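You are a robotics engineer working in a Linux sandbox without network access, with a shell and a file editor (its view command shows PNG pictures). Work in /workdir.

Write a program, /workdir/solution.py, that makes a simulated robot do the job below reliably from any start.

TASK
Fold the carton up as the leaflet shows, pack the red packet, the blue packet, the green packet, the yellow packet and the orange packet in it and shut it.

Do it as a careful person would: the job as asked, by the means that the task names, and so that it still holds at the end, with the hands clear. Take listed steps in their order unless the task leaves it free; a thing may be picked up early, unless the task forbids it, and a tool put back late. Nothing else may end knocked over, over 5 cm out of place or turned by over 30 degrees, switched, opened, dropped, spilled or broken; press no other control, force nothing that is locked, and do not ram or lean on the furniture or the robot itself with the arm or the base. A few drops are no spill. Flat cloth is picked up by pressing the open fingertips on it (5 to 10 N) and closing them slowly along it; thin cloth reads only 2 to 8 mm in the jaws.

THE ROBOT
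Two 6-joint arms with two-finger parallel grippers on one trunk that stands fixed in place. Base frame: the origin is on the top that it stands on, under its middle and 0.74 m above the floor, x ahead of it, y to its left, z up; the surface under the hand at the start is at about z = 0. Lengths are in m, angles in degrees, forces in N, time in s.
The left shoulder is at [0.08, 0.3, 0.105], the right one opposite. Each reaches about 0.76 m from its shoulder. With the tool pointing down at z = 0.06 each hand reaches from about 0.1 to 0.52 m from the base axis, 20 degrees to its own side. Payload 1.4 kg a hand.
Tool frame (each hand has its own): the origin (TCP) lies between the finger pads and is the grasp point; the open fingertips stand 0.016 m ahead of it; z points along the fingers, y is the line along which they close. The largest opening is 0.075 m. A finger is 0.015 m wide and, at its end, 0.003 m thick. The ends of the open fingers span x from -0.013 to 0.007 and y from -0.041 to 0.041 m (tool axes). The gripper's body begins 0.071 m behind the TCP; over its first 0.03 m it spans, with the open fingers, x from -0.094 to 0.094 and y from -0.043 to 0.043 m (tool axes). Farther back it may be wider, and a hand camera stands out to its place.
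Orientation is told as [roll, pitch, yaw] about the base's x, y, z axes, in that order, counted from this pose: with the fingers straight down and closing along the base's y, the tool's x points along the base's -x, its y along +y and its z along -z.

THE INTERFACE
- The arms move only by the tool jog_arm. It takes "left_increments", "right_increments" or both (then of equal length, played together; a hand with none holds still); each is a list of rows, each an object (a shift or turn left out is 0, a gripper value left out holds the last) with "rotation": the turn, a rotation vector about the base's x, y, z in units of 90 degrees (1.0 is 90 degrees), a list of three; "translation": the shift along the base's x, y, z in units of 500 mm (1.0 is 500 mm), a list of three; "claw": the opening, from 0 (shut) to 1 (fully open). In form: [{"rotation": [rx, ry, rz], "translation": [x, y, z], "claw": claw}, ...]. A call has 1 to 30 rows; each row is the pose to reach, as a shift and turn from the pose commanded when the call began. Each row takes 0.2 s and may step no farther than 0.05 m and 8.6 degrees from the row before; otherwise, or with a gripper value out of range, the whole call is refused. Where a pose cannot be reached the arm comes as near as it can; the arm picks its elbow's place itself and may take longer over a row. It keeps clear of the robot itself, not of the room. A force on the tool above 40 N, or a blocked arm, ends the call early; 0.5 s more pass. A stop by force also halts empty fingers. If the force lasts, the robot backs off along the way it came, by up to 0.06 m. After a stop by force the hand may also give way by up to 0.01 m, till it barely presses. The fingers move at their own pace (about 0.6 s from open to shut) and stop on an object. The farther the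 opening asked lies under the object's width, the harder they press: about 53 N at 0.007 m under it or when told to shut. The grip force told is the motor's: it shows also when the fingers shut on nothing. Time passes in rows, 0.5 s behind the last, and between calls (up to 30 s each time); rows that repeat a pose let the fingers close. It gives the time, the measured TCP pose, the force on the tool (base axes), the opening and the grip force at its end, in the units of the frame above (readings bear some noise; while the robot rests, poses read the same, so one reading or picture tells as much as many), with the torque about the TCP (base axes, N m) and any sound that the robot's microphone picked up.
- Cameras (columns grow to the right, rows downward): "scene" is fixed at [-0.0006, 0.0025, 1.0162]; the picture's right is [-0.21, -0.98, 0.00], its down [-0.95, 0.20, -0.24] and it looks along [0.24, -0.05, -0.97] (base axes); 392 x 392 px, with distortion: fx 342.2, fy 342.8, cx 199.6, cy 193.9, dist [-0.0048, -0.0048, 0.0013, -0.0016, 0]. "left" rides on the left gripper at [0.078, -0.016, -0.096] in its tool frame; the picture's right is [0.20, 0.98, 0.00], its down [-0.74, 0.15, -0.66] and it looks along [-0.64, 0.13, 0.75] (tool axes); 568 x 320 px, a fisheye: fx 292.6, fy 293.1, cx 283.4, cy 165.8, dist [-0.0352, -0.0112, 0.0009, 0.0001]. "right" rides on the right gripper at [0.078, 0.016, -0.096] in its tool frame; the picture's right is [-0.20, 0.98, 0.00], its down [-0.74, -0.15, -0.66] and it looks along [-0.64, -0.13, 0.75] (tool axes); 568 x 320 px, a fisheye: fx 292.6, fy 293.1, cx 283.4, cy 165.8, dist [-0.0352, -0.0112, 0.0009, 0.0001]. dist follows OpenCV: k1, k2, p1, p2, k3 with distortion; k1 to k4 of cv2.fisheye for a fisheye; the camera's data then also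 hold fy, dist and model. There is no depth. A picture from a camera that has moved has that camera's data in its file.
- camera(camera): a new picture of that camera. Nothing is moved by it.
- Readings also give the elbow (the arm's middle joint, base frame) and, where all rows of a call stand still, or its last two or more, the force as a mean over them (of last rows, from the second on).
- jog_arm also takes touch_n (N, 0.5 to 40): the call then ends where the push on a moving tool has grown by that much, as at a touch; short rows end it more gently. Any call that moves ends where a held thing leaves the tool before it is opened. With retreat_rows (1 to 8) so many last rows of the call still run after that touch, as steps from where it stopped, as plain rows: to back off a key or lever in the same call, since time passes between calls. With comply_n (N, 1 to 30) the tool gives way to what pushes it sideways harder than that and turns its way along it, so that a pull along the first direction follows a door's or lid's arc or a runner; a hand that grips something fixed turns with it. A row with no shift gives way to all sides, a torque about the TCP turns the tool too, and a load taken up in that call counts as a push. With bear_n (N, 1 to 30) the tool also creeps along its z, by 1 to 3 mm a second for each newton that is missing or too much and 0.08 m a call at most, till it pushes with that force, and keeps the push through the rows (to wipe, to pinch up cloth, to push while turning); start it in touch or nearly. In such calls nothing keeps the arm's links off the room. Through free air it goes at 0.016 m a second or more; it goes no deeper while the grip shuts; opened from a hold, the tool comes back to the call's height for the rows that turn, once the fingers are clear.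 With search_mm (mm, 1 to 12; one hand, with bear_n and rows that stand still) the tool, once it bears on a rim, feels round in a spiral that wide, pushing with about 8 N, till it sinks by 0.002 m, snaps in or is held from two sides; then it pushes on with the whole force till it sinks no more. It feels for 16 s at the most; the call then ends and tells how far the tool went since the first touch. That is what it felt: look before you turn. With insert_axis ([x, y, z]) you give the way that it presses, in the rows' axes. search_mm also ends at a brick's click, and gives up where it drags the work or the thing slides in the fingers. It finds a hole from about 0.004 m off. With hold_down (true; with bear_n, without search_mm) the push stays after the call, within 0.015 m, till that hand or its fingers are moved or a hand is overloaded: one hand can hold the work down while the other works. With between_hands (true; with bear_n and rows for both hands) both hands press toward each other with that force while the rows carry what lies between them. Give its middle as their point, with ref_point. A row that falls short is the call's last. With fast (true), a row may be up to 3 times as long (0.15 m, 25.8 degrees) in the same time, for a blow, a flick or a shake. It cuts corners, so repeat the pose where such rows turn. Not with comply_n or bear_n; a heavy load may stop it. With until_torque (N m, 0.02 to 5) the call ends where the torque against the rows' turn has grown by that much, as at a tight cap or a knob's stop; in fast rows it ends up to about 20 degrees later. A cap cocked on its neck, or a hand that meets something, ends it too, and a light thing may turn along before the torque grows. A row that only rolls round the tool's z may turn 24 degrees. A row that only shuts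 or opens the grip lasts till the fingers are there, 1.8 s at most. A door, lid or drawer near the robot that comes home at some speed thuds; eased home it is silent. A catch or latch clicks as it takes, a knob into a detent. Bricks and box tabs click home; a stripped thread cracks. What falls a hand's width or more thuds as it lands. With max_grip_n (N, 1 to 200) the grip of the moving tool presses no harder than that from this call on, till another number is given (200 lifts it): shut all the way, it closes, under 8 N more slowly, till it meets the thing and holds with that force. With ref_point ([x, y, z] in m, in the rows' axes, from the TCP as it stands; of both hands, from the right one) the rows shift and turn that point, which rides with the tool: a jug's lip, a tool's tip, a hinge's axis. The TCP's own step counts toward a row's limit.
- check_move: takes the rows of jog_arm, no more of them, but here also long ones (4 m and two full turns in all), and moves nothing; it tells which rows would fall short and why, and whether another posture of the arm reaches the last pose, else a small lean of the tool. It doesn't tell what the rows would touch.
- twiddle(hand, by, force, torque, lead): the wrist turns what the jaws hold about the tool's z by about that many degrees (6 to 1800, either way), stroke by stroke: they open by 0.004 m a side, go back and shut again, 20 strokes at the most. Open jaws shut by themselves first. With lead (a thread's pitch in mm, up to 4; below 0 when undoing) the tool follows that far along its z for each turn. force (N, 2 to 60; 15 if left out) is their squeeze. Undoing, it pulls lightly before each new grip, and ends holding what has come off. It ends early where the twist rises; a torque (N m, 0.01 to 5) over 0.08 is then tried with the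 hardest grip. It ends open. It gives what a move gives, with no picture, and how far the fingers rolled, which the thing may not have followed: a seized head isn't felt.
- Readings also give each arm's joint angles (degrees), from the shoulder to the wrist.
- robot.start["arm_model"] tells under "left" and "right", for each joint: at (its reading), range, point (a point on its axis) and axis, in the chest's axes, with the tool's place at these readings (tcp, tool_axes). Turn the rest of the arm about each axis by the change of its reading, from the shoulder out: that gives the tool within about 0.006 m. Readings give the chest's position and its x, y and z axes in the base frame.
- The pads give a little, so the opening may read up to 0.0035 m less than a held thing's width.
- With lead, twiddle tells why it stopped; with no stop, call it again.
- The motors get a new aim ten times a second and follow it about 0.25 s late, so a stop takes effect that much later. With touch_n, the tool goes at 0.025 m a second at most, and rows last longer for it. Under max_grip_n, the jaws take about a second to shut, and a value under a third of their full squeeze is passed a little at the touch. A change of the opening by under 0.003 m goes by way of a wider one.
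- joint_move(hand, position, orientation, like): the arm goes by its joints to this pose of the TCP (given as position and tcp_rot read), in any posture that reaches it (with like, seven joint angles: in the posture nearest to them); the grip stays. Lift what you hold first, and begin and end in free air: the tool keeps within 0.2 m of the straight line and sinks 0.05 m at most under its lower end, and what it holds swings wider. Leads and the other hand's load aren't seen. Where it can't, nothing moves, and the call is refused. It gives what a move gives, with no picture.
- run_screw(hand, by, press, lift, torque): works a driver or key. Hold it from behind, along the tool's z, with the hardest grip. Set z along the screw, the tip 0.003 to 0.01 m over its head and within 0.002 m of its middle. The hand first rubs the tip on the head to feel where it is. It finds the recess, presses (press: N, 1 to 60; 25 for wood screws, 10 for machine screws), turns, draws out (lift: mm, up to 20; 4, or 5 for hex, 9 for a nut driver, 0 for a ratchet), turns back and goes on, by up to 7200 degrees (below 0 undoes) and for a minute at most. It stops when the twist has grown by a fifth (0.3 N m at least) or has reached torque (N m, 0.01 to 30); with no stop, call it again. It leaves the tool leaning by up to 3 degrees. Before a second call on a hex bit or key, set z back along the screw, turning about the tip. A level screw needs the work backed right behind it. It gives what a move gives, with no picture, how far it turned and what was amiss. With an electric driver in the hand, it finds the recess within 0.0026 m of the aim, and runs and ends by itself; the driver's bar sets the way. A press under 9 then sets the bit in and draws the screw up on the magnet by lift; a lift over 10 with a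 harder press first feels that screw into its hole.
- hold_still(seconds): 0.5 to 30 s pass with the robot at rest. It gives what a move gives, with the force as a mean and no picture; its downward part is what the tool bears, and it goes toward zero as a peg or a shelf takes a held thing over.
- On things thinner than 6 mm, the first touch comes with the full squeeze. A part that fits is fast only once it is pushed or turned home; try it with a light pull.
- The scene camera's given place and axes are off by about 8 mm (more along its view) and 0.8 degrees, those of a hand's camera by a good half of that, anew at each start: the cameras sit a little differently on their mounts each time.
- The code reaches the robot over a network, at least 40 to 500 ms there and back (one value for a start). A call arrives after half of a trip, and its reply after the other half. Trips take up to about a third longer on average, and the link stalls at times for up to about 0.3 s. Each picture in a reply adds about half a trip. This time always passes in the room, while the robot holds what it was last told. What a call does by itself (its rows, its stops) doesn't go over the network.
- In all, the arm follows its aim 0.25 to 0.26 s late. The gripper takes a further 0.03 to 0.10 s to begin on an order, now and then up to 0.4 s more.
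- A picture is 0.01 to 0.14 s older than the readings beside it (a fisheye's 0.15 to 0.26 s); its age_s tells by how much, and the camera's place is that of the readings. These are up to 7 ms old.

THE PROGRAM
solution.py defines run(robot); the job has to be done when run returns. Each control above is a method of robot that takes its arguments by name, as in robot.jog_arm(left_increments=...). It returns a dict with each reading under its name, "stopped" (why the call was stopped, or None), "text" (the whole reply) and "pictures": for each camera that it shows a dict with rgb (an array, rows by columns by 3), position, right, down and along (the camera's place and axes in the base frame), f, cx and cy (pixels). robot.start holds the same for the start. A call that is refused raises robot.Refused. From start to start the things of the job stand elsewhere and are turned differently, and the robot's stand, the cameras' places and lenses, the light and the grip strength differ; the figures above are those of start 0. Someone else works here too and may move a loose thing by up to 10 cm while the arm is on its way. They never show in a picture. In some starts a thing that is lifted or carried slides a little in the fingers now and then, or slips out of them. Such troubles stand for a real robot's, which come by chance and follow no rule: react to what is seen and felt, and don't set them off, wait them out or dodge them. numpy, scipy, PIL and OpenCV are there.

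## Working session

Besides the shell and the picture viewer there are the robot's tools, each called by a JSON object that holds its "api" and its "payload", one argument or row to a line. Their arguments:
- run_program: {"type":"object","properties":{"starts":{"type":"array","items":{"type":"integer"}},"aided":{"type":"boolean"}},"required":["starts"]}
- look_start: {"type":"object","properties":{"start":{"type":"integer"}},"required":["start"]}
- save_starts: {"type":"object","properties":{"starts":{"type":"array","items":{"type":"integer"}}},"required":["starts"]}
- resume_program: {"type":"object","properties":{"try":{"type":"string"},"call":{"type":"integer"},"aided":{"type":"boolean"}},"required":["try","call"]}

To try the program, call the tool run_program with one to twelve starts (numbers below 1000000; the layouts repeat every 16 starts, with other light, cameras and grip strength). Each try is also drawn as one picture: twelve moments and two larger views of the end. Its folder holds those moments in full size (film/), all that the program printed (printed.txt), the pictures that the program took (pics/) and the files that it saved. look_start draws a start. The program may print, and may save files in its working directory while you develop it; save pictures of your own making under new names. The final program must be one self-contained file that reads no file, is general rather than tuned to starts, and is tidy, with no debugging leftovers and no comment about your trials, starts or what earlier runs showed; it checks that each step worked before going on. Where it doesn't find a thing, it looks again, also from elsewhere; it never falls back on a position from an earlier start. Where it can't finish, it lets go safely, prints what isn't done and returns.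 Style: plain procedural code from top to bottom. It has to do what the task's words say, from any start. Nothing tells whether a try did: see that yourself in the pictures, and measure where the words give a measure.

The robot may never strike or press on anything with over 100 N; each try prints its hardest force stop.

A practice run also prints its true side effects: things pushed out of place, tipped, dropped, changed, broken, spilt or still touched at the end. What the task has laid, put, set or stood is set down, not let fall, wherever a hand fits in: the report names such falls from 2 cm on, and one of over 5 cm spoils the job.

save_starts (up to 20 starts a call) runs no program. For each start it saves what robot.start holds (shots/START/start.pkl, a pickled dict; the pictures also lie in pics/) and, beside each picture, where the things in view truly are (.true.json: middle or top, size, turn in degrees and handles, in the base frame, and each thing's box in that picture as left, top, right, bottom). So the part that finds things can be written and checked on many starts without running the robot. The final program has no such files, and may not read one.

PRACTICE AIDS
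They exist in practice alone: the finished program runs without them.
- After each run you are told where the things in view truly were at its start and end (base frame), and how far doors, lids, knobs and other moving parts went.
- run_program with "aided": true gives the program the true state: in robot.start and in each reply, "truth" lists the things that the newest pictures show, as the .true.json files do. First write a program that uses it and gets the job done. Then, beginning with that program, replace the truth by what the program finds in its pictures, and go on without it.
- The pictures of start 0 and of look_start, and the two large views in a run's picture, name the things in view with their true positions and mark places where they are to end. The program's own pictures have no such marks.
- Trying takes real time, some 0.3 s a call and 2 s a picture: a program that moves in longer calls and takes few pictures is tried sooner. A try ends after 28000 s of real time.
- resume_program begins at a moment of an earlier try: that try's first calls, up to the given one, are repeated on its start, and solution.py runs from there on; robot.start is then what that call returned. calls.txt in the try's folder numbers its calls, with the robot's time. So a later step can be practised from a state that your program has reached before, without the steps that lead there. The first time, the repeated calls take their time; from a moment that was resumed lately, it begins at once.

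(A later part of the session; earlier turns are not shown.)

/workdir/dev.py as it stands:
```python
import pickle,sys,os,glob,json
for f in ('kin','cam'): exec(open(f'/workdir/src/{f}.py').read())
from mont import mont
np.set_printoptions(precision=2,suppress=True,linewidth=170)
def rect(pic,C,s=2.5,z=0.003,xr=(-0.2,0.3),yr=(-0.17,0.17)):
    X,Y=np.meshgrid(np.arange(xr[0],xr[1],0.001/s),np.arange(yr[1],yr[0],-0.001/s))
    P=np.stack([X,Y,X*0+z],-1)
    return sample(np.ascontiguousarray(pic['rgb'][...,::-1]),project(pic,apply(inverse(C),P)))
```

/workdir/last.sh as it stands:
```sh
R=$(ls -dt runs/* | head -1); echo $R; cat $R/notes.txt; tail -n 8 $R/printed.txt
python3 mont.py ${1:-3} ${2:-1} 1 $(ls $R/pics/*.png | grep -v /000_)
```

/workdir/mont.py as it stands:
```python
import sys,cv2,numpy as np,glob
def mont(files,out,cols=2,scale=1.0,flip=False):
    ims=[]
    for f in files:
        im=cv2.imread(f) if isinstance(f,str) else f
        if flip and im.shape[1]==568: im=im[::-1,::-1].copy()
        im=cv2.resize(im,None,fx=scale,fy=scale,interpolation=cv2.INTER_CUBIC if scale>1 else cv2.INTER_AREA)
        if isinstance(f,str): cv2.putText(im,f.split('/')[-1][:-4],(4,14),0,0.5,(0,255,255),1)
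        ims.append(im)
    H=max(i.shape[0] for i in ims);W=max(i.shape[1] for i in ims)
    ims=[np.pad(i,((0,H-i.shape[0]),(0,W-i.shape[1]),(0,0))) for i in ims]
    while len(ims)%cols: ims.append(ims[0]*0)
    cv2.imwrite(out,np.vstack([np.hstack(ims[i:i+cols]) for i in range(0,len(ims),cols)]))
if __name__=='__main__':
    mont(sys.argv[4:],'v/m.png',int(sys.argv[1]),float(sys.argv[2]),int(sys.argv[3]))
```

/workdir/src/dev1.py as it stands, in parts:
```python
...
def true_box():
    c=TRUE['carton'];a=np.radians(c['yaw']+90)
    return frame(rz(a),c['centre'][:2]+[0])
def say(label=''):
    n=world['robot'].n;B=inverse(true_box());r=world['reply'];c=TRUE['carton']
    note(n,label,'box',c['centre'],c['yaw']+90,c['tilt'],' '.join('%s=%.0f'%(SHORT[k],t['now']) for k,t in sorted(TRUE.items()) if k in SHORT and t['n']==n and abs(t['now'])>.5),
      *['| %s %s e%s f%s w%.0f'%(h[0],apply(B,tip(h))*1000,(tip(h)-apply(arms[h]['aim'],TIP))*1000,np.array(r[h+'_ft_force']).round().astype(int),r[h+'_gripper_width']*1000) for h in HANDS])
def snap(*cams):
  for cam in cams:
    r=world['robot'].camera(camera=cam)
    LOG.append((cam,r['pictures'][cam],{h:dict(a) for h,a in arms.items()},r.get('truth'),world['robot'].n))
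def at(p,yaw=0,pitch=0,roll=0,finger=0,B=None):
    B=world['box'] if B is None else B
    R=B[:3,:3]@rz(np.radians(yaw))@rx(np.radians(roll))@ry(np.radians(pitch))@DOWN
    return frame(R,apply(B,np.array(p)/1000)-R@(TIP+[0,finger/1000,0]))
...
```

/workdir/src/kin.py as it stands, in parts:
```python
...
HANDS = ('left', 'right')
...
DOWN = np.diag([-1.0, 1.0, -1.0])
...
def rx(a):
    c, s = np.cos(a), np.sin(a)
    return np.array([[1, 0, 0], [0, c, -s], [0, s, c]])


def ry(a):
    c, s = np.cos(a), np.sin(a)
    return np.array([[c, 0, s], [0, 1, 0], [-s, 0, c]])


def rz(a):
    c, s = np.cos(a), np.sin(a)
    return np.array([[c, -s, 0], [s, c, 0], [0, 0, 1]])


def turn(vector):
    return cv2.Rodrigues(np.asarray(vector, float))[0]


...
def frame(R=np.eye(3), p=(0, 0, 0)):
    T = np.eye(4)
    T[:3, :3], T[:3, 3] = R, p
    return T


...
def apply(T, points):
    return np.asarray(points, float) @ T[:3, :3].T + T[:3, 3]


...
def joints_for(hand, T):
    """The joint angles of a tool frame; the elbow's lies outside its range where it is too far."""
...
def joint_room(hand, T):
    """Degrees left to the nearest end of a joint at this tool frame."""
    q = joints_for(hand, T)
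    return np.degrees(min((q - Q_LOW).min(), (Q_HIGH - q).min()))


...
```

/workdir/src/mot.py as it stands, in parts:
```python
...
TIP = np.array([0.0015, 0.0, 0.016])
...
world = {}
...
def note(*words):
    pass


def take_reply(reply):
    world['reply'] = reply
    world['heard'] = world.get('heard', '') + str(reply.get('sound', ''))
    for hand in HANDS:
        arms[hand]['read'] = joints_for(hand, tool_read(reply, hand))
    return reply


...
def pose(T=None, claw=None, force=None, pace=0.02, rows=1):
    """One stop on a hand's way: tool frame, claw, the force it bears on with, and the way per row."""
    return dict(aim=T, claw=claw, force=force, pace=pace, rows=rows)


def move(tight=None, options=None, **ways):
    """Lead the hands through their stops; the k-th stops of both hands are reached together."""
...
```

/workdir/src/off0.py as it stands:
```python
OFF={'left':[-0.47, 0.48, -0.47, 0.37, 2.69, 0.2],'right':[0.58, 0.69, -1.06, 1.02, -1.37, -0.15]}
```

View /workdir/runs/010_start0/film.png

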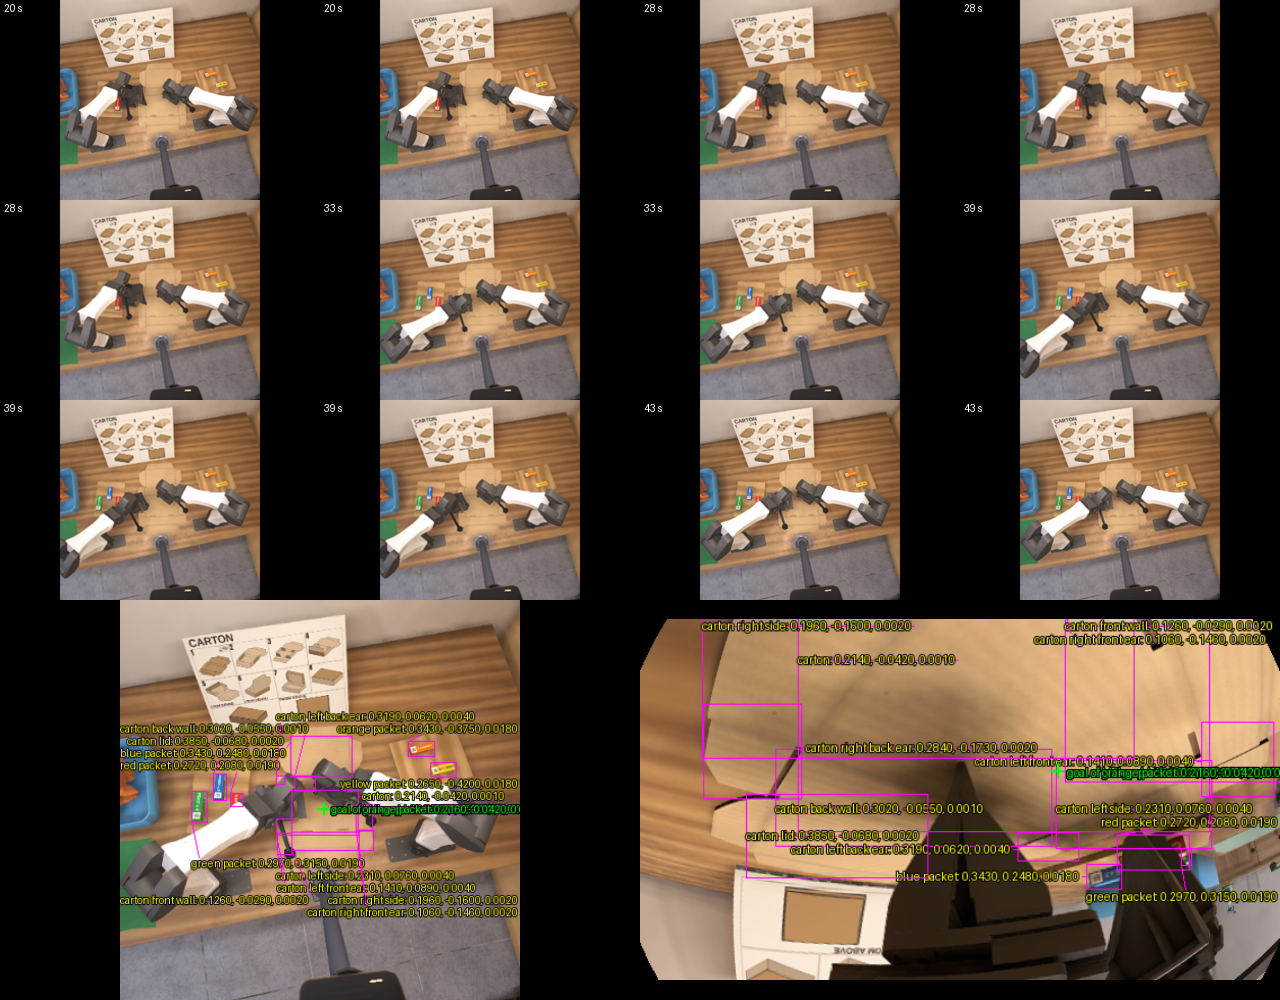

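```bash
cd /workdir && tail -3 runs/010_start0/calls.txt; cat > src/e5.py <<'EOF'
def still(t=.5,l='still'):
    take_reply(world['robot'].hold_still(seconds=t)); say(l)
def about(T,p,axis,deg):
    B=world['box'];R=turn(B[:3,:3]@np.array(axis,float)*np.radians(deg));c=apply(B,np.array(p)/1000)
    return frame(R,c-R@c)@T
def main():
    still(); world['box']=true_box()
    H=lambda z: at((10,-75,z),55,-22)
    sp=lambda y,z,roll=-55: at((0,y,z),0,-10,roll,37.5)
    assert move(right=[pose(at((32,-32,20),55,-28)),pose(H(20)),pose(H(5),force=(0,0,-8),rows=3)],left=[pose(sp(160,30,-30)),pose(sp(155,15))]); say('free')
    assert move(left=[pose(sp(150,2),force=(0,0,-1),rows=2),pose(sp(139,2),force=(0,-1,-2),rows=2)]); say('in')
    assert move(left=[pose(sp(134,8),force=(0,-2,2),rows=3)]); say('in2')
    assert move(left=[pose(sp(126,14),force=(0,-2,3),rows=3)]); say('in3'); snap('left')
    G=at((0,126,19),0,-10,-55)
    assert move(left=[pose(G,0,force=(0,-1,1),rows=8),pose(rows=2)]); say('grasp'); snap('left')
    for a in (60,90):
        assert move(left=[pose(about(G,(0,96.5,1.5),(1,0,0),b-35)) for b in (a-15,a)]); say('twist %d'%a); note(world['reply']['left_torque'])
    G=about(G,(0,96.5,1.5),(1,0,0),55)
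    move(left=pose(claw=1,rows=4)); say('open'); still(3); still(20)
    move(left=pose(claw=0,rows=4)); say('shut')
    for a in (105,120):
        ok=move(left=[pose(about(G,(0,96.5,1.5),(1,0,0),a-90))]); say('twist %d'%a); note(world['reply']['left_torque'])
        move(left=pose(claw=1,rows=4)); say('open'); still(3)
        if not ok: break
        move(left=pose(claw=0,rows=4)); say('shut')
    snap('left','right')
EOF
cat src/kin.py src/mot.py src/dev1.py src/off0.py src/e5.py > solution.py
```

```text
24 40.4 s jog_arm
25 42.0 s jog_arm
26 43.0 s joint_move
```

{"api": "resume_program", "payload": {
  "try": "010_start0",
  "call": 24,
  "aided": true
}}

```text
start 0: the program crashed; ended at 50 s after 6 calls; force stops 1, the hardest at 40 N; side effects: spares box is still touched; picture: runs/011_start0/film.png
truly, at the start (base frame, m): carton middle [0.17, -0.045, 0.002], turned -119.0 degrees; red packet middle [0.272, 0.208, 0.019], turned 167.0 degrees; carton inside top [0.172, -0.046, 0.003], turned -119.0 degrees; blue packet middle [0.343, 0.248, 0.018], turned 167.0 degrees; green packet middle [0.297, 0.315, 0.019], turned 167.0 degrees; yellow packet middle [0.265, -0.42, 0.018], turned 93.0 degrees; orange packet middle [0.343, -0.375, 0.018], turned 93.0 degrees; left order board middle [0.314, 0.255, 0.005], turned 77.0 degrees; carton lid flap middle [0.391, -0.169, 0.002], turned to 0.0 degrees (shut 90.0, open 0.0); right order board middle [0.304, -0.398, 0.005], turned 3.0 degrees; carton right lid wing middle [0.271, -0.226, 0.002], turned to 0.0 degrees (shut 90.0, open 0.0); carton lid middle [0.322, -0.13, 0.002], turned to -0.0 degrees (shut 90.0, open 0.0); carton right back ear middle [0.19, -0.192, 0.002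], turned to 0.0 degrees (shut 90.0, open 0.0); carton back wall middle [0.248, -0.089, 0.002], turned to -0.0 degrees (shut 90.0, open 0.0); carton left lid wing middle [0.377, -0.036, 0.002], turned to 0.0 degrees (shut 90.0, open 0.0); orange t-shirt middle [0.411, 0.579, 0.035], its own corners (two of the hem, then the upper outer ends) [[0.383, 0.545, 0.006], [0.394, 0.603, 0.005], [0.379, 0.665, 0.005], [0.448, 0.531, 0.005]], the middle of its top edge [0.427, 0.635, 0.026], 20% lying open
truly, at the end (base frame, m): carton middle [0.214, -0.042, 0.002], turned -99.0 degrees; red packet middle [0.272, 0.208, 0.019], turned 167.0 degrees; carton inside top [0.216, -0.042, 0.003], turned -99.0 degrees; blue packet middle [0.343, 0.248, 0.018], turned 167.0 degrees; green packet middle [0.297, 0.315, 0.019], turned 167.0 degrees; yellow packet middle [0.265, -0.42, 0.018], turned 93.0 degrees; orange packet middle [0.343, -0.375, 0.018], turned 93.0 degrees; carton right side middle [0.196, -0.16, 0.002], turned to 0.3 degrees (shut 90.0, open 0.0); carton left side middle [0.232, 0.076, 0.004], turned to 5.9 degrees (shut 90.0, open 0.0); carton right back ear middle [0.284, -0.173, 0.002], turned to 0.4 degrees (shut 90.0, open 0.0); carton left back ear middle [0.319, 0.063, 0.004], turned to 0.2 degrees (shut 90.0, open 0.0); carton left front ear middle [0.141, 0.089, 0.004], turned to 0.1 degrees (shut 90.0, open 0.0); carton right front ear middle [0.106, -0.146, 0.002], turned to 0.1 degrees (shut 90.0, open 0.0); carton back wall middle [0.302, -0.055, 0.002], turned to 0.0 degrees (shut 90.0, open 0.0); carton front wall middle [0.126, -0.029, 0.002], turned to 0.2 degrees (shut 90.0, open 0.0); carton wall top middle [0.1, -0.025, 0.002], turned to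 -0.0 degrees (shut 90.0, open 0.0)
truly, parts that move: carton lid flap turns from 90 (shut) to 0 (open) degrees: 0 at the start, 0 to 0 on the way, 0 at the end; carton right lid wing turns from 90 (shut) to 0 (open) degrees: 0 at the start, 0 to 0 on the way, 0 at the end; carton lid turns from 90 (shut) to 0 (open) degrees: -0 at the start, -0 to -0 on the way, -0 at the end; carton right back ear turns from 90 (shut) to 0 (open) degrees: 0 at the start, 0 to 0.4 on the way, 0.4 at the end; carton back wall turns from 90 (shut) to 0 (open) degrees: -0 at the start, -0 to 0.1 on the way, 0 at the end; carton left lid wing turns from 90 (shut) to 0 (open) degrees: 0 at the start, 0 to 0 on the way, 0 at the end; carton left side turns from 90 (shut) to 0 (open) degrees: 0.1 at the start, 0 to 23.3 on the way, 5.9 at the end; carton right side turns from 90 (shut) to 0 (open) degrees: 0.2 at the start, 0.2 to 0.3 on the way, 0.3 at the end
Traceback (most recent call last):
  File "solution.py", line 297, in run
    try: main()
         ~~~~^^
  File "solution.py", line 310, in main
    assert move(left=[pose(sp(150,2),force=(0,0,-1),rows=2),pose(sp(139,2),force=(0,-1,-2),rows=2)]); say('in')
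           ~~~~^^^^^^^^^^^^^^^^^^^^^^^^^^^^^^^^^^^^^^^^^^^^^^^^^^^^^^^^^^^^^^^^^^^^^^^^^^^^^^^^^^^^^
AssertionError
```

```bash
cd /workdir && sh last.sh 2 1.2
```

```text
runs/011_start0
3 still box [0.214, -0.042, 0.002] -9.0 0 LS=6 | l [ -5.1 102.9  40.2] e[-0.   0.1 -0. ] f[0 0 0] w75 | r [ 34.8 -27.6   7.9] e[-0.   0.1  0.2] f[-1 -2  5] w0
4 free box [0.214, -0.042, 0.002] -9.0 0 LS=6 | l [ -1.  133.   43.8] e[-1.1 -0.3 -2. ] f[-1 -1  2] w75 | r [  7.7 -79.2   6.9] e[-2.9 -3.8  1.9] f[-1  0 18] w0
   ! 5 jog_arm stops so far: 1, the hardest at 40 N
   ! 5 jog_arm stopped in row 5 (left hand): the force on the tool passed its limit at 40 N (the readings are from after the stop); the commanded pose is now the measured one
   ! 6 joint_move stops so far: 1, the hardest at 40 N
  File "solution.py", line 297, in run
    try: main()
         ~~~~^^
  File "solution.py", line 310, in main
    assert move(left=[pose(sp(150,2),force=(0,0,-1),rows=2),pose(sp(139,2),force=(0,-1,-2),rows=2)]); say('in')
           ~~~~^^^^^^^^^^^^^^^^^^^^^^^^^^^^^^^^^^^^^^^^^^^^^^^^^^^^^^^^^^^^^^^^^^^^^^^^^^^^^^^^^^^^^
AssertionError
ls: cannot access 'runs/011_start0/pics/*.png': No such file or directory
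Traceback (most recent call last):
  File "/workdir/mont.py", line 15, in <module>
    mont(sys.argv[4:],'v/m.png',int(sys.argv[1]),float(sys.argv[2]),int(sys.argv[3]))
    ~~~~^^^^^^^^^^^^^^^^^^^^^^^^^^^^^^^^^^^^^^^^^^^^^^^^^^^^^^^^^^^^^^^^^^^^^^^^^^^^^
  File "/workdir/mont.py", line 10, in mont
    H=max(i.shape[0] for i in ims);W=max(i.shape[1] for i in ims)
ValueError: max() iterable argument is empty
```

```bash
cd /workdir && ls runs/011_start0/film; python3 -c "
import cv2
im=cv2.imread('runs/011_start0/film.png');cv2.imwrite('v/m.png',im[600:])"
```

```text
00_20s.png
01_20s.png
02_28s.png
03_28s.png
04_33s.png
05_33s.png
06_39s.png
07_39s.png
08_47s.png
09_47s.png
10_50s.png
11_50s.png
```

View /workdir/v/m.png

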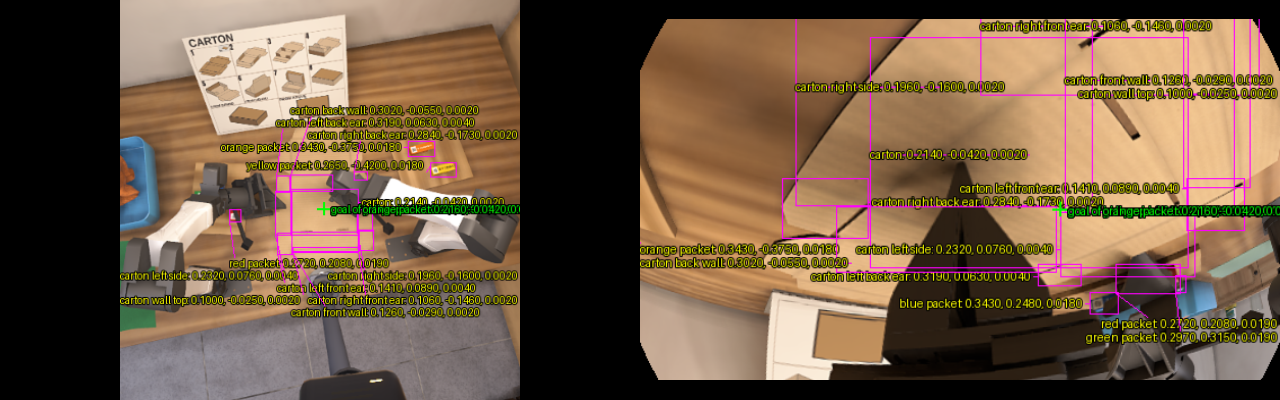

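```bash
cd /workdir && cat >> src/dev1.py <<'EOF'
def still(t=.5,l='still'):
    take_reply(world['robot'].hold_still(seconds=t)); say(l)
def about(T,p,axis,deg):
    B=world['box'];R=turn(B[:3,:3]@np.array(axis,float)*np.radians(deg));c=apply(B,np.array(p)/1000)
    return frame(R,c-R@c)@T
EOF
cat > src/e5.py <<'EOF'
def main():
    still(); world['box']=true_box()
    H=lambda z: at((10,-75,z),55,-22)
    sp=lambda y,z,roll=-35: at((0,y,z),0,-10,roll,37.5)
    assert move(right=[pose(H(5),force=(0,0,-12),rows=3)],left=[pose(sp(152,15))]); say('free')
    assert move(left=[pose(sp(150,2),force=(0,0,-1),rows=2),pose(sp(139,2),force=(0,-2,-2),rows=2)]); say('in')
    for a in (15,30,45,55):
        c,s=np.cos(np.radians(a)),np.sin(np.radians(a))
        assert move(left=pose(sp(96.5+43*c,0+43*s),force=(0,-2*c-4*s,-2*s+4*c),rows=2)); say('arc %d'%a)
    snap('left')
    a0=TRUE['left side']['now']-15; c,s=np.cos(np.radians(a0)),np.sin(np.radians(a0))
    assert a0>25
    G=at((0,96.5+22*c,1.5+22*s),0,-10,a0-90)
    assert move(left=[pose(G,0.2,rows=8)]); say('around')
    assert move(left=[pose(G,0,rows=2),pose(rows=2)]); say('grasp'); snap('left')
    for a in (65,90):
        assert move(left=[pose(about(G,(0,96.5,1.5),(1,0,0),b-a0)) for b in (a-12,a)]); say('twist %d'%a); note(world['reply']['left_torque'])
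    G=about(G,(0,96.5,1.5),(1,0,0),90-a0)
    move(left=pose(claw=1,rows=4)); say('open'); still(3); still(20)
    move(left=pose(claw=0,rows=4)); say('shut')
    for a in (105,120):
        ok=move(left=[pose(about(G,(0,96.5,1.5),(1,0,0),a-90))]); say('twist %d'%a); note(world['reply']['left_torque'])
        move(left=pose(claw=1,rows=4)); say('open'); still(3)
        if not ok: break
        move(left=pose(claw=0,rows=4)); say('shut')
    snap('left','right')
EOF
cat src/kin.py src/mot.py src/dev1.py src/off0.py src/e5.py > solution.py
```

```text
(no output)
```

{"api": "resume_program", "payload": {
  "try": "011_start0",
  "call": 28,
  "aided": true
}}

```text
start 0: the program crashed; ended at 60 s after 10 calls; force stops 0; side effects: spares box is still touched; spares box left side is still touched; picture: runs/012_start0/film.png
truly, at the start (base frame, m): carton middle [0.17, -0.045, 0.002], turned -119.0 degrees; red packet middle [0.272, 0.208, 0.019], turned 167.0 degrees; carton inside top [0.172, -0.046, 0.003], turned -119.0 degrees; blue packet middle [0.343, 0.248, 0.018], turned 167.0 degrees; green packet middle [0.297, 0.315, 0.019], turned 167.0 degrees; yellow packet middle [0.265, -0.42, 0.018], turned 93.0 degrees; orange packet middle [0.343, -0.375, 0.018], turned 93.0 degrees; left order board middle [0.314, 0.255, 0.005], turned 77.0 degrees; carton lid flap middle [0.391, -0.169, 0.002], turned to 0.0 degrees (shut 90.0, open 0.0); right order board middle [0.304, -0.398, 0.005], turned 3.0 degrees; carton right lid wing middle [0.271, -0.226, 0.002], turned to 0.0 degrees (shut 90.0, open 0.0); carton lid middle [0.322, -0.13, 0.002], turned to -0.0 degrees (shut 90.0, open 0.0); carton right back ear middle [0.19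, -0.192, 0.002], turned to 0.0 degrees (shut 90.0, open 0.0); carton back wall middle [0.248, -0.089, 0.002], turned to -0.0 degrees (shut 90.0, open 0.0); carton left lid wing middle [0.377, -0.036, 0.002], turned to 0.0 degrees (shut 90.0, open 0.0); orange t-shirt middle [0.411, 0.579, 0.035], its own corners (two of the hem, then the upper outer ends) [[0.383, 0.545, 0.006], [0.394, 0.603, 0.005], [0.379, 0.665, 0.005], [0.448, 0.531, 0.005]], the middle of its top edge [0.427, 0.635, 0.026], 20% lying open
truly, at the end (base frame, m): carton middle [0.214, -0.042, 0.005], turned -99.0 degrees; red packet middle [0.272, 0.208, 0.019], turned 167.0 degrees; carton inside top [0.216, -0.042, 0.006], turned -99.0 degrees; blue packet middle [0.343, 0.248, 0.018], turned 167.0 degrees; green packet middle [0.297, 0.315, 0.019], turned 167.0 degrees; yellow packet middle [0.265, -0.42, 0.018], turned 93.0 degrees; orange packet middle [0.343, -0.375, 0.018], turned 93.0 degrees; carton right side middle [0.196, -0.16, 0.002], turned to 1.9 degrees (shut 90.0, open 0.0); carton left side middle [0.231, 0.074, 0.017], turned to 21.6 degrees (shut 90.0, open 0.0); carton right back ear middle [0.284, -0.173, 0.002], turned to 0.4 degrees (shut 90.0, open 0.0); carton left front ear middle [0.141, 0.087, 0.017], turned to 0.1 degrees (shut 90.0, open 0.0); carton left back ear middle [0.319, 0.061, 0.017], turned to 0.2 degrees (shut 90.0, open 0.0); carton right front ear middle [0.106, -0.146, 0.002], turned to 0.1 degrees (shut 90.0, open 0.0); carton back wall middle [0.302, -0.055, 0.005], turned to 0.6 degrees (shut 90.0, open 0.0); carton front wall middle [0.126, -0.029, 0.005], turned to 0.2 degrees (shut 90.0, open 0.0); carton wall top middle [0.1, -0.025, 0.005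], turned to -0.0 degrees (shut 90.0, open 0.0)
truly, parts that move: carton lid flap turns from 90 (shut) to 0 (open) degrees: 0 at the start, 0 to 0 on the way, 0 at the end; carton right lid wing turns from 90 (shut) to 0 (open) degrees: 0 at the start, 0 to 0 on the way, 0 at the end; carton lid turns from 90 (shut) to 0 (open) degrees: -0 at the start, -0 to -0 on the way, -0 at the end; carton right back ear turns from 90 (shut) to 0 (open) degrees: 0 at the start, 0 to 0.4 on the way, 0.4 at the end; carton back wall turns from 90 (shut) to 0 (open) degrees: -0 at the start, -0 to 0.6 on the way, 0.6 at the end; carton left lid wing turns from 90 (shut) to 0 (open) degrees: 0 at the start, 0 to 0 on the way, 0 at the end; carton left side turns from 90 (shut) to 0 (open) degrees: 23.3 at the start, 5.9 to 23.3 on the way, 21.6 at the end; carton left front ear turns from 90 (shut) to 0 (open) degrees: 0.1 at the start, 0.1 to 0.1 on the way, 0.1 at the end
Traceback (most recent call last):
  File "solution.py", line 297, in run
    try: main()
         ~~~~^^
  File "solution.py", line 316, in main
    assert a0>25
           ^^^^^
AssertionError
```

```bash
cd /workdir && sh last.sh 2 1.2
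```

```text
runs/012_start0
3 still box [0.214, -0.042, 0.002] -9.0 0 LS=6 | l [ -1.4 132.8  43.7] e[0. 0. 0.] f[0 0 0] w75 | r [  8.3 -78.7   8.1] e[-0.   0.1  0.1] f[-1 -1  4] w0
4 free box [0.214, -0.042, 0.002] -9.0 0 LS=6 | l [ -0.7 121.5  36.1] e[-0.7  0.3 -0.4] f[-3  3 -1] w75 | r [  6.4 -79.    6.8] e[-4.2 -3.4  1.8] f[ 0  0 20] w0
5 in box [0.214, -0.042, 0.002] -9.0 0 LS=6 | l [ -0.8 120.4  23.9] e[ 1.1 12.1  0.4] f[-3 13 12] w75 | r [  6.4 -79.    6.8] e[-4.2 -3.4  1.8] f[ 0 -1 20] w0
6 arc 15 box [0.214, -0.042, 0.002] -9.0 0 LS=11 | l [  0.4 107.7  32.9] e[0.4 0.4 0.3] f[ 0  5 -3] w75 | r [  6.4 -79.    6.8] e[-4.2 -3.4  1.8] f[ 1  0 20] w0
7 arc 30 box [0.214, -0.042, 0.003] -9.0 1 LS=17 RS=1 | l [  0.5 106.   40.2] e[ 0.9  2.8 -2.8] f[ 2  6 -5] w75 | r [  6.4 -79.    6.9] e[-4.2 -3.4  1.9] f[ 0 -2 21] w0
8 arc 45 box [0.214, -0.042, 0.004] -9.0 1 LS=19 RS=1 | l [  0.5 104.6  44. ] e[ 1.8  8.2 -8. ] f[ 1  8 -4] w75 | r [  6.4 -79.1   7. ] e[-4.2 -3.5  2. ] f[-1 -3 21] w0
9 arc 55 box [0.214, -0.042, 0.005] -9.0 2 B=1 LS=22 RS=2 | l [  0.6 102.7  47.1] e[ 2.6 12.  -9.6] f[ 1  8 -4] w75 | r [  6.4 -79.1   7. ] e[-4.2 -3.5  2. ] f[ 0 -2 21] w0
  File "solution.py", line 297, in run
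    try: main()
         ~~~~^^
  File "solution.py", line 316, in main
    assert a0>25
           ^^^^^
AssertionError
```

```bash
cd /workdir && cat > t12.py <<'EOF'
from dev import *
exec(open('src/mot.py').read())
def at(p,yaw=0,pitch=0,roll=0,finger=0,B=None):
    R=B[:3,:3]@rz(np.radians(yaw))@rx(np.radians(roll))@ry(np.radians(pitch))@DOWN
    return frame(R,apply(B,np.array(p)/1000)-R@(TIP+[0,finger/1000,0]))
for B in (frame(rz(-.15),(.214,-.042,0)),frame(rz(0),(.22,0,0))):
  for h in HANDS:
    for pitch in (0,-15):
      for roll in (-25,0,20,35,45,60):
        T=at((0,70,3),0,pitch,roll,-33,B)
        print(h,pitch,roll,np.degrees(joints_for(h,T)).round(),round(joint_room(h,T)))
EOF
python3 t12.py
```

```text
left 0 -25 [-38.   8.  39.  30. -22. -31.] 46
left 0 0 [-49.  16.  20.  53.   0. -40.] 35
left 0 20 [-57.  30.   2.  74.  13. -50.] 14
left 0 35 [-61.  43. -15.  91.  21. -58.] -3
left 0 45 [-63.  53. -27. 103.  24. -63.] -15
left 0 60 [-66.  71. -51. 126.  28. -72.] -38
left -15 -25 [-43.  -4.  52.  15. -11. -40.] 33
left -15 0 [-55.   6.  32.  42.  11. -46.] 46
left -15 20 [-63.  21.  13.  63.  24. -53.] 25
left -15 35 [-67.  35.  -3.  81.  31. -60.] 7
left -15 45 [-69.  45. -15.  94.  34. -65.] -6
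left -15 60 [-72.  62. -35. 115.  38. -73.] -27
right 0 -25 [ 62.  65. -53. 101.  -8.  72.] -13
right 0 0 [59. 34. -6. 62.  0. 67.] 26
right 0 20 [55. 18. 20. 35.  9. 65.] 53
right 0 35 [51.  9. 36. 14. 17. 64.] 49
right 0 45 [48.  5. 47. -2. 23. 65.] 38
right 0 60 [ 44.   6.  60. -31.  32.  69.] 25
right -15 -25 [ 68.  59. -42.  94. -20.  77.] -6
right -15 0 [ 65.  29.   1.  56. -14.  73.] 32
right -15 20 [62. 12. 26. 28. -8. 72.] 46
right -15 35 [59.  2. 44.  6. -2. 72.] 41
right -15 45 [ 57.  -1.  54. -10.   3.  73.] 31
right -15 60 [ 53.   0.  69. -40.  10.  76.] 16
left 0 -25 [-31.  -1.  49.  28. -21. -33.] 36
left 0 0 [-44.   8.  31.  51.   0. -44.] 37
left 0 20 [-52.  22.  14.  71.  12. -54.] 17
left 0 35 [-56.  35.  -1.  86.  19. -61.] 2
left 0 45 [-59.  44. -11.  97.  22. -67.] -9
left 0 60 [-61.  59. -27. 115.  25. -75.] -27
left -15 -25 [-38. -15.  61.  17. -10. -43.] 24
left -15 0 [-51.  -2.  40.  42.  12. -51.] 45
left -15 20 [-59.  14.  22.  63.  23. -59.] 25
left -15 35 [-63.  29.   7.  80.  29. -65.] 8
left -15 45 [-65.  38.  -3.  91.  31. -70.] -3
left -15 60 [-67.  54. -19. 109.  34. -77.] -21
right 0 -25 [  67.   77. -180.  216.  -10.   69.] -128
right 0 0 [ 63.  44. -22.  68.   0.  63.] 20
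right 0 20 [59. 26.  7. 39. 10. 60.] 49
right 0 35 [55. 18. 25. 18. 19. 60.] 58
right 0 45 [52. 14. 35.  2. 26. 61.] 50
right 0 60 [ 48.  14.  49. -26.  35.  66.] 36
right -15 -25 [  72.   76. -180.  213.  -22.   72.] -125
right -15 0 [ 69.  37. -11.  59. -14.  68.] 29
right -15 20 [65. 19. 17. 30. -5. 67.] 51
right -15 35 [62. 10. 34.  8.  2. 67.] 51
right -15 45 [59.  7. 45. -9.  7. 68.] 40
right -15 60 [ 55.   9.  59. -37.  16.  73.] 26
```

```bash
cd /workdir && cat > src/e5.py <<'EOF'
def main():
    still(); world['box']=true_box()
    A=lambda z,roll=-2.5,y=72: at((0,y,z),0,-10,roll,-37.5)
    assert move(right=[pose(at((10,-170,60),70,-25))],left=[pose(A(15),1)]); say('free')
    assert move(left=pose(A(3),force=(0,0,-6),rows=2)); say('down')
    assert move(left=[pose(claw=0),pose(rows=3)],options=dict(max_grip_n=12)); say('squeezed'); snap('right')
    for r in (5,15,25,36):
        assert move(left=pose(A(3,r,71),force=(0,0,-8),rows=2)); say('roll %d'%r)
    snap('left','right')
    a0=TRUE['left side']['now']
    assert a0>35
    move(left=[pose(A(4,30,70),1,rows=3),pose(A(8,20,78)),pose(A(20,-10,80))],options=dict(max_grip_n=200)); say('off')
    a0=62; c,s=np.cos(np.radians(a0)),np.sin(np.radians(a0))
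    G=at((0,96.5+20*c,1.5+20*s),0,-10,a0-90)
    assert move(left=[pose(at((0,110,24),0,-10,a0-90),.9),pose(G,0.2,rows=6)]); say('around')
    assert move(left=[pose(G,0,rows=2),pose(rows=2)]); say('grasp'); snap('right')
    assert move(left=[pose(about(G,(0,96.5,1.5),(1,0,0),b-a0)) for b in (75,90)]); say('twist 90'); note(world['reply']['left_torque'])
    G=about(G,(0,96.5,1.5),(1,0,0),90-a0)
    move(left=pose(claw=1,rows=4)); say('open'); still(3); still(20)
    move(left=pose(claw=0,rows=4)); say('shut')
    for a in (105,120):
        ok=move(left=[pose(about(G,(0,96.5,1.5),(1,0,0),a-90))]); say('twist %d'%a); note(world['reply']['left_torque'])
        move(left=pose(claw=.6,rows=4)); say('open'); still(3)
        if not ok or a==120: break
        move(left=pose(claw=0,rows=4)); say('shut')
    still(30); still(30)
    snap('left','right')
EOF
cat src/kin.py src/mot.py src/dev1.py src/off0.py src/e5.py > solution.py
```

```text
(no output)
```

{"api": "resume_program", "payload": {
  "try": "007_start0",
  "call": 7,
  "aided": true
}}

```text
start 0: the program crashed; ended at 22 s after 6 calls; force stops 0; side effects: none; picture: runs/013_start0/film.png
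truly, at the start (base frame, m): carton middle [0.17, -0.045, 0.002], turned -119.0 degrees; red packet middle [0.272, 0.208, 0.019], turned 167.0 degrees; carton inside top [0.172, -0.046, 0.003], turned -119.0 degrees; blue packet middle [0.343, 0.248, 0.018], turned 167.0 degrees; green packet middle [0.297, 0.315, 0.019], turned 167.0 degrees; yellow packet middle [0.265, -0.42, 0.018], turned 93.0 degrees; orange packet middle [0.343, -0.375, 0.018], turned 93.0 degrees; left order board middle [0.314, 0.255, 0.005], turned 77.0 degrees; carton lid flap middle [0.391, -0.169, 0.002], turned to 0.0 degrees (shut 90.0, open 0.0); right order board middle [0.304, -0.398, 0.005], turned 3.0 degrees; carton right lid wing middle [0.271, -0.226, 0.002], turned to 0.0 degrees (shut 90.0, open 0.0); carton lid middle [0.322, -0.13, 0.002], turned to -0.0 degrees (shut 90.0, open 0.0); carton right back ear middle [0.19, -0.192, 0.002], turned to 0.0 degrees (shut 90.0, open 0.0); carton back wall middle [0.248, -0.089, 0.002], turned to -0.0 degrees (shut 90.0, open 0.0); carton left lid wing middle [0.377, -0.036, 0.002], turned to 0.0 degrees (shut 90.0, open 0.0); orange t-shirt middle [0.411, 0.579, 0.035], its own corners (two of the hem, then the upper outer ends) [[0.383, 0.545, 0.006], [0.394, 0.603, 0.005], [0.379, 0.665, 0.005], [0.448, 0.531, 0.005]], the middle of its top edge [0.427, 0.635, 0.026], 20% lying open
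truly, at the end (base frame, m): carton middle [0.214, -0.042, 0.002], turned -99.0 degrees; red packet middle [0.272, 0.208, 0.019], turned 167.0 degrees; carton inside top [0.215, -0.042, 0.003], turned -99.0 degrees; blue packet middle [0.343, 0.248, 0.018], turned 167.0 degrees; green packet middle [0.297, 0.315, 0.019], turned 167.0 degrees; yellow packet middle [0.265, -0.42, 0.018], turned 93.0 degrees; orange packet middle [0.343, -0.375, 0.018], turned 93.0 degrees; carton left side middle [0.232, 0.076, 0.002], turned to 0.0 degrees (shut 90.0, open 0.0); carton right side middle [0.196, -0.16, 0.002], turned to 0.0 degrees (shut 90.0, open 0.0); carton left front ear middle [0.141, 0.089, 0.002], turned to 0.0 degrees (shut 90.0, open 0.0); carton left back ear middle [0.319, 0.063, 0.002], turned to 0.1 degrees (shut 90.0, open 0.0); carton right back ear middle [0.284, -0.173, 0.002], turned to 0.0 degrees (shut 90.0, open 0.0); carton right front ear middle [0.105, -0.146, 0.002], turned to 0.1 degrees (shut 90.0, open 0.0); carton front wall middle [0.126, -0.029, 0.002], turned to 0.0 degrees (shut 90.0, open 0.0); carton back wall middle [0.302, -0.055, 0.002], turned to -0.0 degrees (shut 90.0, open 0.0); carton wall top middle [0.1, -0.025, 0.002], turned to -0.0 degrees (shut 90.0, open 0.0)
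truly, parts that move: carton lid flap turns from 90 (shut) to 0 (open) degrees: 0 at the start, 0 to 0 on the way, 0 at the end; carton right lid wing turns from 90 (shut) to 0 (open) degrees: 0 at the start, 0 to 0 on the way, 0 at the end; carton lid turns from 90 (shut) to 0 (open) degrees: -0 at the start, -0 to -0 on the way, -0 at the end; carton right back ear turns from 90 (shut) to 0 (open) degrees: 0 at the start, 0 to 0.1 on the way, 0 at the end; carton back wall turns from 90 (shut) to 0 (open) degrees: -0 at the start, -0 to -0 on the way, -0 at the end; carton left lid wing turns from 90 (shut) to 0 (open) degrees: 0 at the start, 0 to 0 on the way, 0 at the end; carton left side turns from 90 (shut) to 0 (open) degrees: 0 at the start, 0 to 0 on the way, 0 at the end; carton right side turns from 90 (shut) to 0 (open) degrees: 0 at the start, 0 to 0 on the way, 0 at the end
Traceback (most recent call last):
  File "solution.py", line 297, in run
    try: main()
         ~~~~^^
  File "solution.py", line 308, in main
    assert move(right=[pose(at((10,-170,60),70,-25))],left=[pose(A(15),1)]); say('free')
           ~~~~^^^^^^^^^^^^^^^^^^^^^^^^^^^^^^^^^^^^^^^^^^^^^^^^^^^^^^^^^^^^
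AssertionError
```

```bash
cd /workdir && sh last.sh 3 1 | cut -d'|' -f1,2
```

```text
runs/013_start0
3 still box [0.214, -0.042, 0.002] -9.0 0  | l [ -9.7 116.4  44.5] e[0. 0. 0.] f[0 0 0] w0 
   ! 4 jog_arm right hand out of reach, approached as far as the arm can: row 7 (row 7: the arm would meet the robot's body; short by 0.006 m and 1.0 degrees)
  File "solution.py", line 297, in run
    try: main()
         ~~~~^^
  File "solution.py", line 308, in main
    assert move(right=[pose(at((10,-170,60),70,-25))],left=[pose(A(15),1)]); say('free')
           ~~~~^^^^^^^^^^^^^^^^^^^^^^^^^^^^^^^^^^^^^^^^^^^^^^^^^^^^^^^^^^^^
AssertionError
```

```bash
cd /workdir && sed -i 's/right=\[pose(at((10,-170,60),70,-25))\]/right=[pose(at((130,-170,80),70,-15))]/' src/e5.py && cat src/kin.py src/mot.py src/dev1.py src/off0.py src/e5.py > solution.py
```

```text
(no output)
```

{"api": "resume_program", "payload": {
  "try": "007_start0",
  "call": 7,
  "aided": true
}}

```text
start 0: the program crashed; ended at 23 s after 6 calls; force stops 1, the hardest at 40 N; side effects: spares box is still touched; picture: runs/014_start0/film.png
truly, at the start (base frame, m): carton middle [0.17, -0.045, 0.002], turned -119.0 degrees; red packet middle [0.272, 0.208, 0.019], turned 167.0 degrees; carton inside top [0.172, -0.046, 0.003], turned -119.0 degrees; blue packet middle [0.343, 0.248, 0.018], turned 167.0 degrees; green packet middle [0.297, 0.315, 0.019], turned 167.0 degrees; yellow packet middle [0.265, -0.42, 0.018], turned 93.0 degrees; orange packet middle [0.343, -0.375, 0.018], turned 93.0 degrees; left order board middle [0.314, 0.255, 0.005], turned 77.0 degrees; carton lid flap middle [0.391, -0.169, 0.002], turned to 0.0 degrees (shut 90.0, open 0.0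); right order board middle [0.304, -0.398, 0.005], turned 3.0 degrees; carton right lid wing middle [0.271, -0.226, 0.002], turned to 0.0 degrees (shut 90.0, open 0.0); carton lid middle [0.322, -0.13, 0.002], turned to -0.0 degrees (shut 90.0, open 0.0); carton right back ear middle [0.19, -0.192, 0.002], turned to 0.0 degrees (shut 90.0, open 0.0); carton back wall middle [0.248, -0.089, 0.002], turned to -0.0 degrees (shut 90.0, open 0.0); carton left lid wing middle [0.377, -0.036, 0.002], turned to 0.0 degrees (shut 90.0, open 0.0); orange t-shirt middle [0.411, 0.579, 0.035], its own corners (two of the hem, then the upper outer ends) [[0.383, 0.545, 0.006], [0.394, 0.603, 0.005], [0.379, 0.665, 0.005], [0.448, 0.531, 0.005]], the middle of its top edge [0.427, 0.635, 0.026], 20% lying open
truly, at the end (base frame, m): carton middle [0.214, -0.042, 0.002], turned -99.0 degrees; red packet middle [0.272, 0.208, 0.019], turned 167.0 degrees; carton inside top [0.215, -0.042, 0.003], turned -99.0 degrees; blue packet middle [0.343, 0.248, 0.018], turned 167.0 degrees; green packet middle [0.297, 0.315, 0.019], turned 167.0 degrees; yellow packet middle [0.265, -0.42, 0.018], turned 93.0 degrees; orange packet middle [0.343, -0.375, 0.018], turned 93.0 degrees; carton left side middle [0.231, 0.076, 0.002], turned to 0.2 degrees (shut 90.0, open 0.0); carton left front ear middle [0.141, 0.09, 0.002], turned to 0.1 degrees (shut 90.0, open 0.0); carton left back ear middle [0.319, 0.063, 0.002], turned to 0.1 degrees (shut 90.0, open 0.0); carton right back ear middle [0.284, -0.173, 0.002], turned to 0.0 degrees (shut 90.0, open 0.0); carton right lid wing middle [0.372, -0.176, 0.002], turned to 0.0 degrees (shut 90.0, open 0.0); carton front wall middle [0.125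, -0.029, 0.002], turned to 0.1 degrees (shut 90.0, open 0.0); carton back wall middle [0.302, -0.055, 0.002], turned to 0.0 degrees (shut 90.0, open 0.0); carton wall top middle [0.1, -0.025, 0.002], turned to -0.0 degrees (shut 90.0, open 0.0); carton right side middle [0.196, -0.16, 0.002], turned to 0.0 degrees (shut 90.0, open 0.0)
truly, parts that move: carton lid flap turns from 90 (shut) to 0 (open) degrees: 0 at the start, 0 to 0 on the way, 0 at the end; carton right lid wing turns from 90 (shut) to 0 (open) degrees: 0 at the start, 0 to 0 on the way, 0 at the end; carton lid turns from 90 (shut) to 0 (open) degrees: -0 at the start, -0 to -0 on the way, -0 at the end; carton right back ear turns from 90 (shut) to 0 (open) degrees: 0 at the start, 0 to 0 on the way, 0 at the end; carton back wall turns from 90 (shut) to 0 (open) degrees: -0 at the start, -0 to -0 on the way, 0 at the end; carton left lid wing turns from 90 (shut) to 0 (open) degrees: 0 at the start, 0 to 0 on the way, 0 at the end; carton left side turns from 90 (shut) to 0 (open) degrees: 0 at the start, 0 to 0.2 on the way, 0.2 at the end; carton right side turns from 90 (shut) to 0 (open) degrees: 0 at the start, 0 to 0 on the way, 0 at the end
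Traceback (most recent call last):
  File "solution.py", line 297, in run
    try: main()
         ~~~~^^
  File "solution.py", line 309, in main
    assert move(left=pose(A(3),force=(0,0,-6),rows=2)); say('down')
           ~~~~^^^^^^^^^^^^^^^^^^^^^^^^^^^^^^^^^^^^^^^
AssertionError
```

```bash
cd /workdir && sh last.sh 3 1 | cut -d'|' -f1,2
```

```text
runs/014_start0
3 still box [0.214, -0.042, 0.002] -9.0 0  | l [ -9.6 116.5  44.5] e[ 0.1  0.  -0. ] f[0 0 0] w0 
4 free box [0.214, -0.042, 0.002] -9.0 0  | l [ -0.8 110.   12.8] e[-0.8  0.6 -0.6] f[-4  2 -1] w75 
   ! 5 jog_arm stops so far: 1, the hardest at 40 N
   ! 5 jog_arm stopped in row 3 (left hand): the force on the tool passed its limit at 40 N (the readings are from after the stop); the commanded pose is now the measured one
   ! 6 joint_move stops so far: 1, the hardest at 40 N
  File "solution.py", line 297, in run
    try: main()
         ~~~~^^
  File "solution.py", line 309, in main
    assert move(left=pose(A(3),force=(0,0,-6),rows=2)); say('down')
           ~~~~^^^^^^^^^^^^^^^^^^^^^^^^^^^^^^^^^^^^^^^
AssertionError
```

```bash
cd /workdir && sed -i 's/move(left=pose(A(3),force=(0,0,-6),rows=2))/move(left=[pose(A(3),rows=4),pose(force=(0,0,-6),rows=3)])/' src/e5.py && cat src/kin.py src/mot.py src/dev1.py src/off0.py src/e5.py > solution.py
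```

```text
(no output)
```

{"api": "resume_program", "payload": {
  "try": "007_start0",
  "call": 7,
  "aided": true
}}

```text
start 0: the program crashed; ended at 37 s after 13 calls; force stops 0; side effects: spares box is still touched; picture: runs/015_start0/film.png
truly, at the start (base frame, m): carton middle [0.17, -0.045, 0.002], turned -119.0 degrees; red packet middle [0.272, 0.208, 0.019], turned 167.0 degrees; carton inside top [0.172, -0.046, 0.003], turned -119.0 degrees; blue packet middle [0.343, 0.248, 0.018], turned 167.0 degrees; green packet middle [0.297, 0.315, 0.019], turned 167.0 degrees; yellow packet middle [0.265, -0.42, 0.018], turned 93.0 degrees; orange packet middle [0.343, -0.375, 0.018], turned 93.0 degrees; left order board middle [0.314, 0.255, 0.005], turned 77.0 degrees; carton lid flap middle [0.391, -0.169, 0.002], turned to 0.0 degrees (shut 90.0, open 0.0); right order board middle [0.304, -0.398, 0.005], turned 3.0 degrees; carton right lid wing middle [0.271, -0.226, 0.002], turned to 0.0 degrees (shut 90.0, open 0.0); carton lid middle [0.322, -0.13, 0.002], turned to -0.0 degrees (shut 90.0, open 0.0); carton right back ear middle [0.19, -0.192, 0.002], turned to 0.0 degrees (shut 90.0, open 0.0); carton back wall middle [0.248, -0.089, 0.002], turned to -0.0 degrees (shut 90.0, open 0.0); carton left lid wing middle [0.377, -0.036, 0.002], turned to 0.0 degrees (shut 90.0, open 0.0); orange t-shirt middle [0.411, 0.579, 0.035], its own corners (two of the hem, then the upper outer ends) [[0.383, 0.545, 0.006], [0.394, 0.603, 0.005], [0.379, 0.665, 0.005], [0.448, 0.531, 0.005]], the middle of its top edge [0.427, 0.635, 0.026], 20% lying open
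truly, at the end (base frame, m): carton middle [0.216, -0.031, 0.002], turned -100.0 degrees; red packet middle [0.272, 0.208, 0.019], turned 167.0 degrees; carton inside top [0.218, -0.031, 0.003], turned -100.0 degrees; blue packet middle [0.343, 0.248, 0.018], turned 167.0 degrees; green packet middle [0.297, 0.315, 0.019], turned 167.0 degrees; orange packet middle [0.343, -0.375, 0.018], turned 93.0 degrees; carton left side middle [0.238, 0.086, 0.002], turned to 0.3 degrees (shut 90.0, open 0.0); carton left back ear middle [0.325, 0.07, 0.002], turned to 0.1 degrees (shut 90.0, open 0.0); carton left front ear middle [0.147, 0.103, 0.002], turned to 0.1 degrees (shut 90.0, open 0.0); carton front wall middle [0.128, -0.015, 0.002], turned to 0.0 degrees (shut 90.0, open 0.0); carton back wall middle [0.304, -0.047, 0.002], turned to 0.0 degrees (shut 90.0, open 0.0); carton right back ear middle [0.282, -0.164, 0.002], turned to 0.1 degrees (shut 90.0, open 0.0); carton right lid wing middle [0.37, -0.169, 0.002], turned to 0.0 degrees (shut 90.0, open 0.0); carton wall top middle [0.103, -0.01, 0.002], turned to -0.0 degrees (shut 90.0, open 0.0); carton inner wall middle [0.078, -0.006, 0.002], turned to -0.0 degrees (shut 90.0, open 0.0); carton right side middle [0.195, -0.148, 0.002], turned to 0.0 degrees (shut 90.0, open 0.0)
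truly, parts that move: carton lid flap turns from 90 (shut) to 0 (open) degrees: 0 at the start, 0 to 0 on the way, 0 at the end; carton right lid wing turns from 90 (shut) to 0 (open) degrees: 0 at the start, 0 to 0 on the way, 0 at the end; carton lid turns from 90 (shut) to 0 (open) degrees: -0 at the start, -0 to -0 on the way, -0 at the end; carton right back ear turns from 90 (shut) to 0 (open) degrees: 0 at the start, 0 to 0.1 on the way, 0.1 at the end; carton back wall turns from 90 (shut) to 0 (open) degrees: -0 at the start, -0 to 0.1 on the way, 0 at the end; carton left lid wing turns from 90 (shut) to 0 (open) degrees: 0 at the start, 0 to 0 on the way, 0 at the end; carton left side turns from 90 (shut) to 0 (open) degrees: 0 at the start, 0 to 0.3 on the way, 0.3 at the end; carton right side turns from 90 (shut) to 0 (open) degrees: 0 at the start, 0 to 0 on the way, 0 at the end
Traceback (most recent call last):
  File "solution.py", line 297, in run
    try: main()
         ~~~~^^
  File "solution.py", line 315, in main
    assert a0>35
           ^^^^^
AssertionError
```

```bash
cd /workdir && sh last.sh 3 1 2>&1 | cut -d'|' -f1,2
```

```text
runs/015_start0
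3 still box [0.214, -0.042, 0.002] -9.0 0  | l [ -9.6 116.5  44.5] e[ 0.1  0.  -0. ] f[0 0 0] w0 
4 free box [0.214, -0.042, 0.002] -9.0 0  | l [ -0.4 109.6  12.2] e[-0.3  0.2 -1.2] f[-3  2 -1] w75 
5 down box [0.214, -0.042, 0.002] -9.0 0  | l [ -0.6 109.5   2.9] e[-0.6  0.1  1.6] f[ 0 -3 15] w75 
6 squeezed box [0.214, -0.04, 0.002] -9.0 0  | l [ -0.2 108.4   2.7] e[-0.4  1.   1.3] f[ 0  0 14] w64 
8 roll 5 box [0.215, -0.038, 0.002] -9.0 0  | l [ -1.6 101.9   6.4] e[-1.6 -2.1  0.2] f[-2  4  8] w49 
9 roll 15 box [0.215, -0.032, 0.002] -10.0 0  | l [-2.2 90.5  7.9] e[-2.2 -6.4 -4.8] f[-1  2  4] w24 
10 roll 25 box [0.216, -0.027, 0.002] -10.0 0  | l [-1.9 81.6  5.5] e[ -2.1  -8.  -13.4] f[-2  6  1] w0 
11 roll 36 box [0.216, -0.031, 0.002] -10.0 0  | l [-1.5 80.7  6. ] e[ -1.3  -9.3 -19.1] f[-1  6  1] w0 
  File "solution.py", line 297, in run
    try: main()
         ~~~~^^
  File "solution.py", line 315, in main
    assert a0>35
           ^^^^^
AssertionError
```

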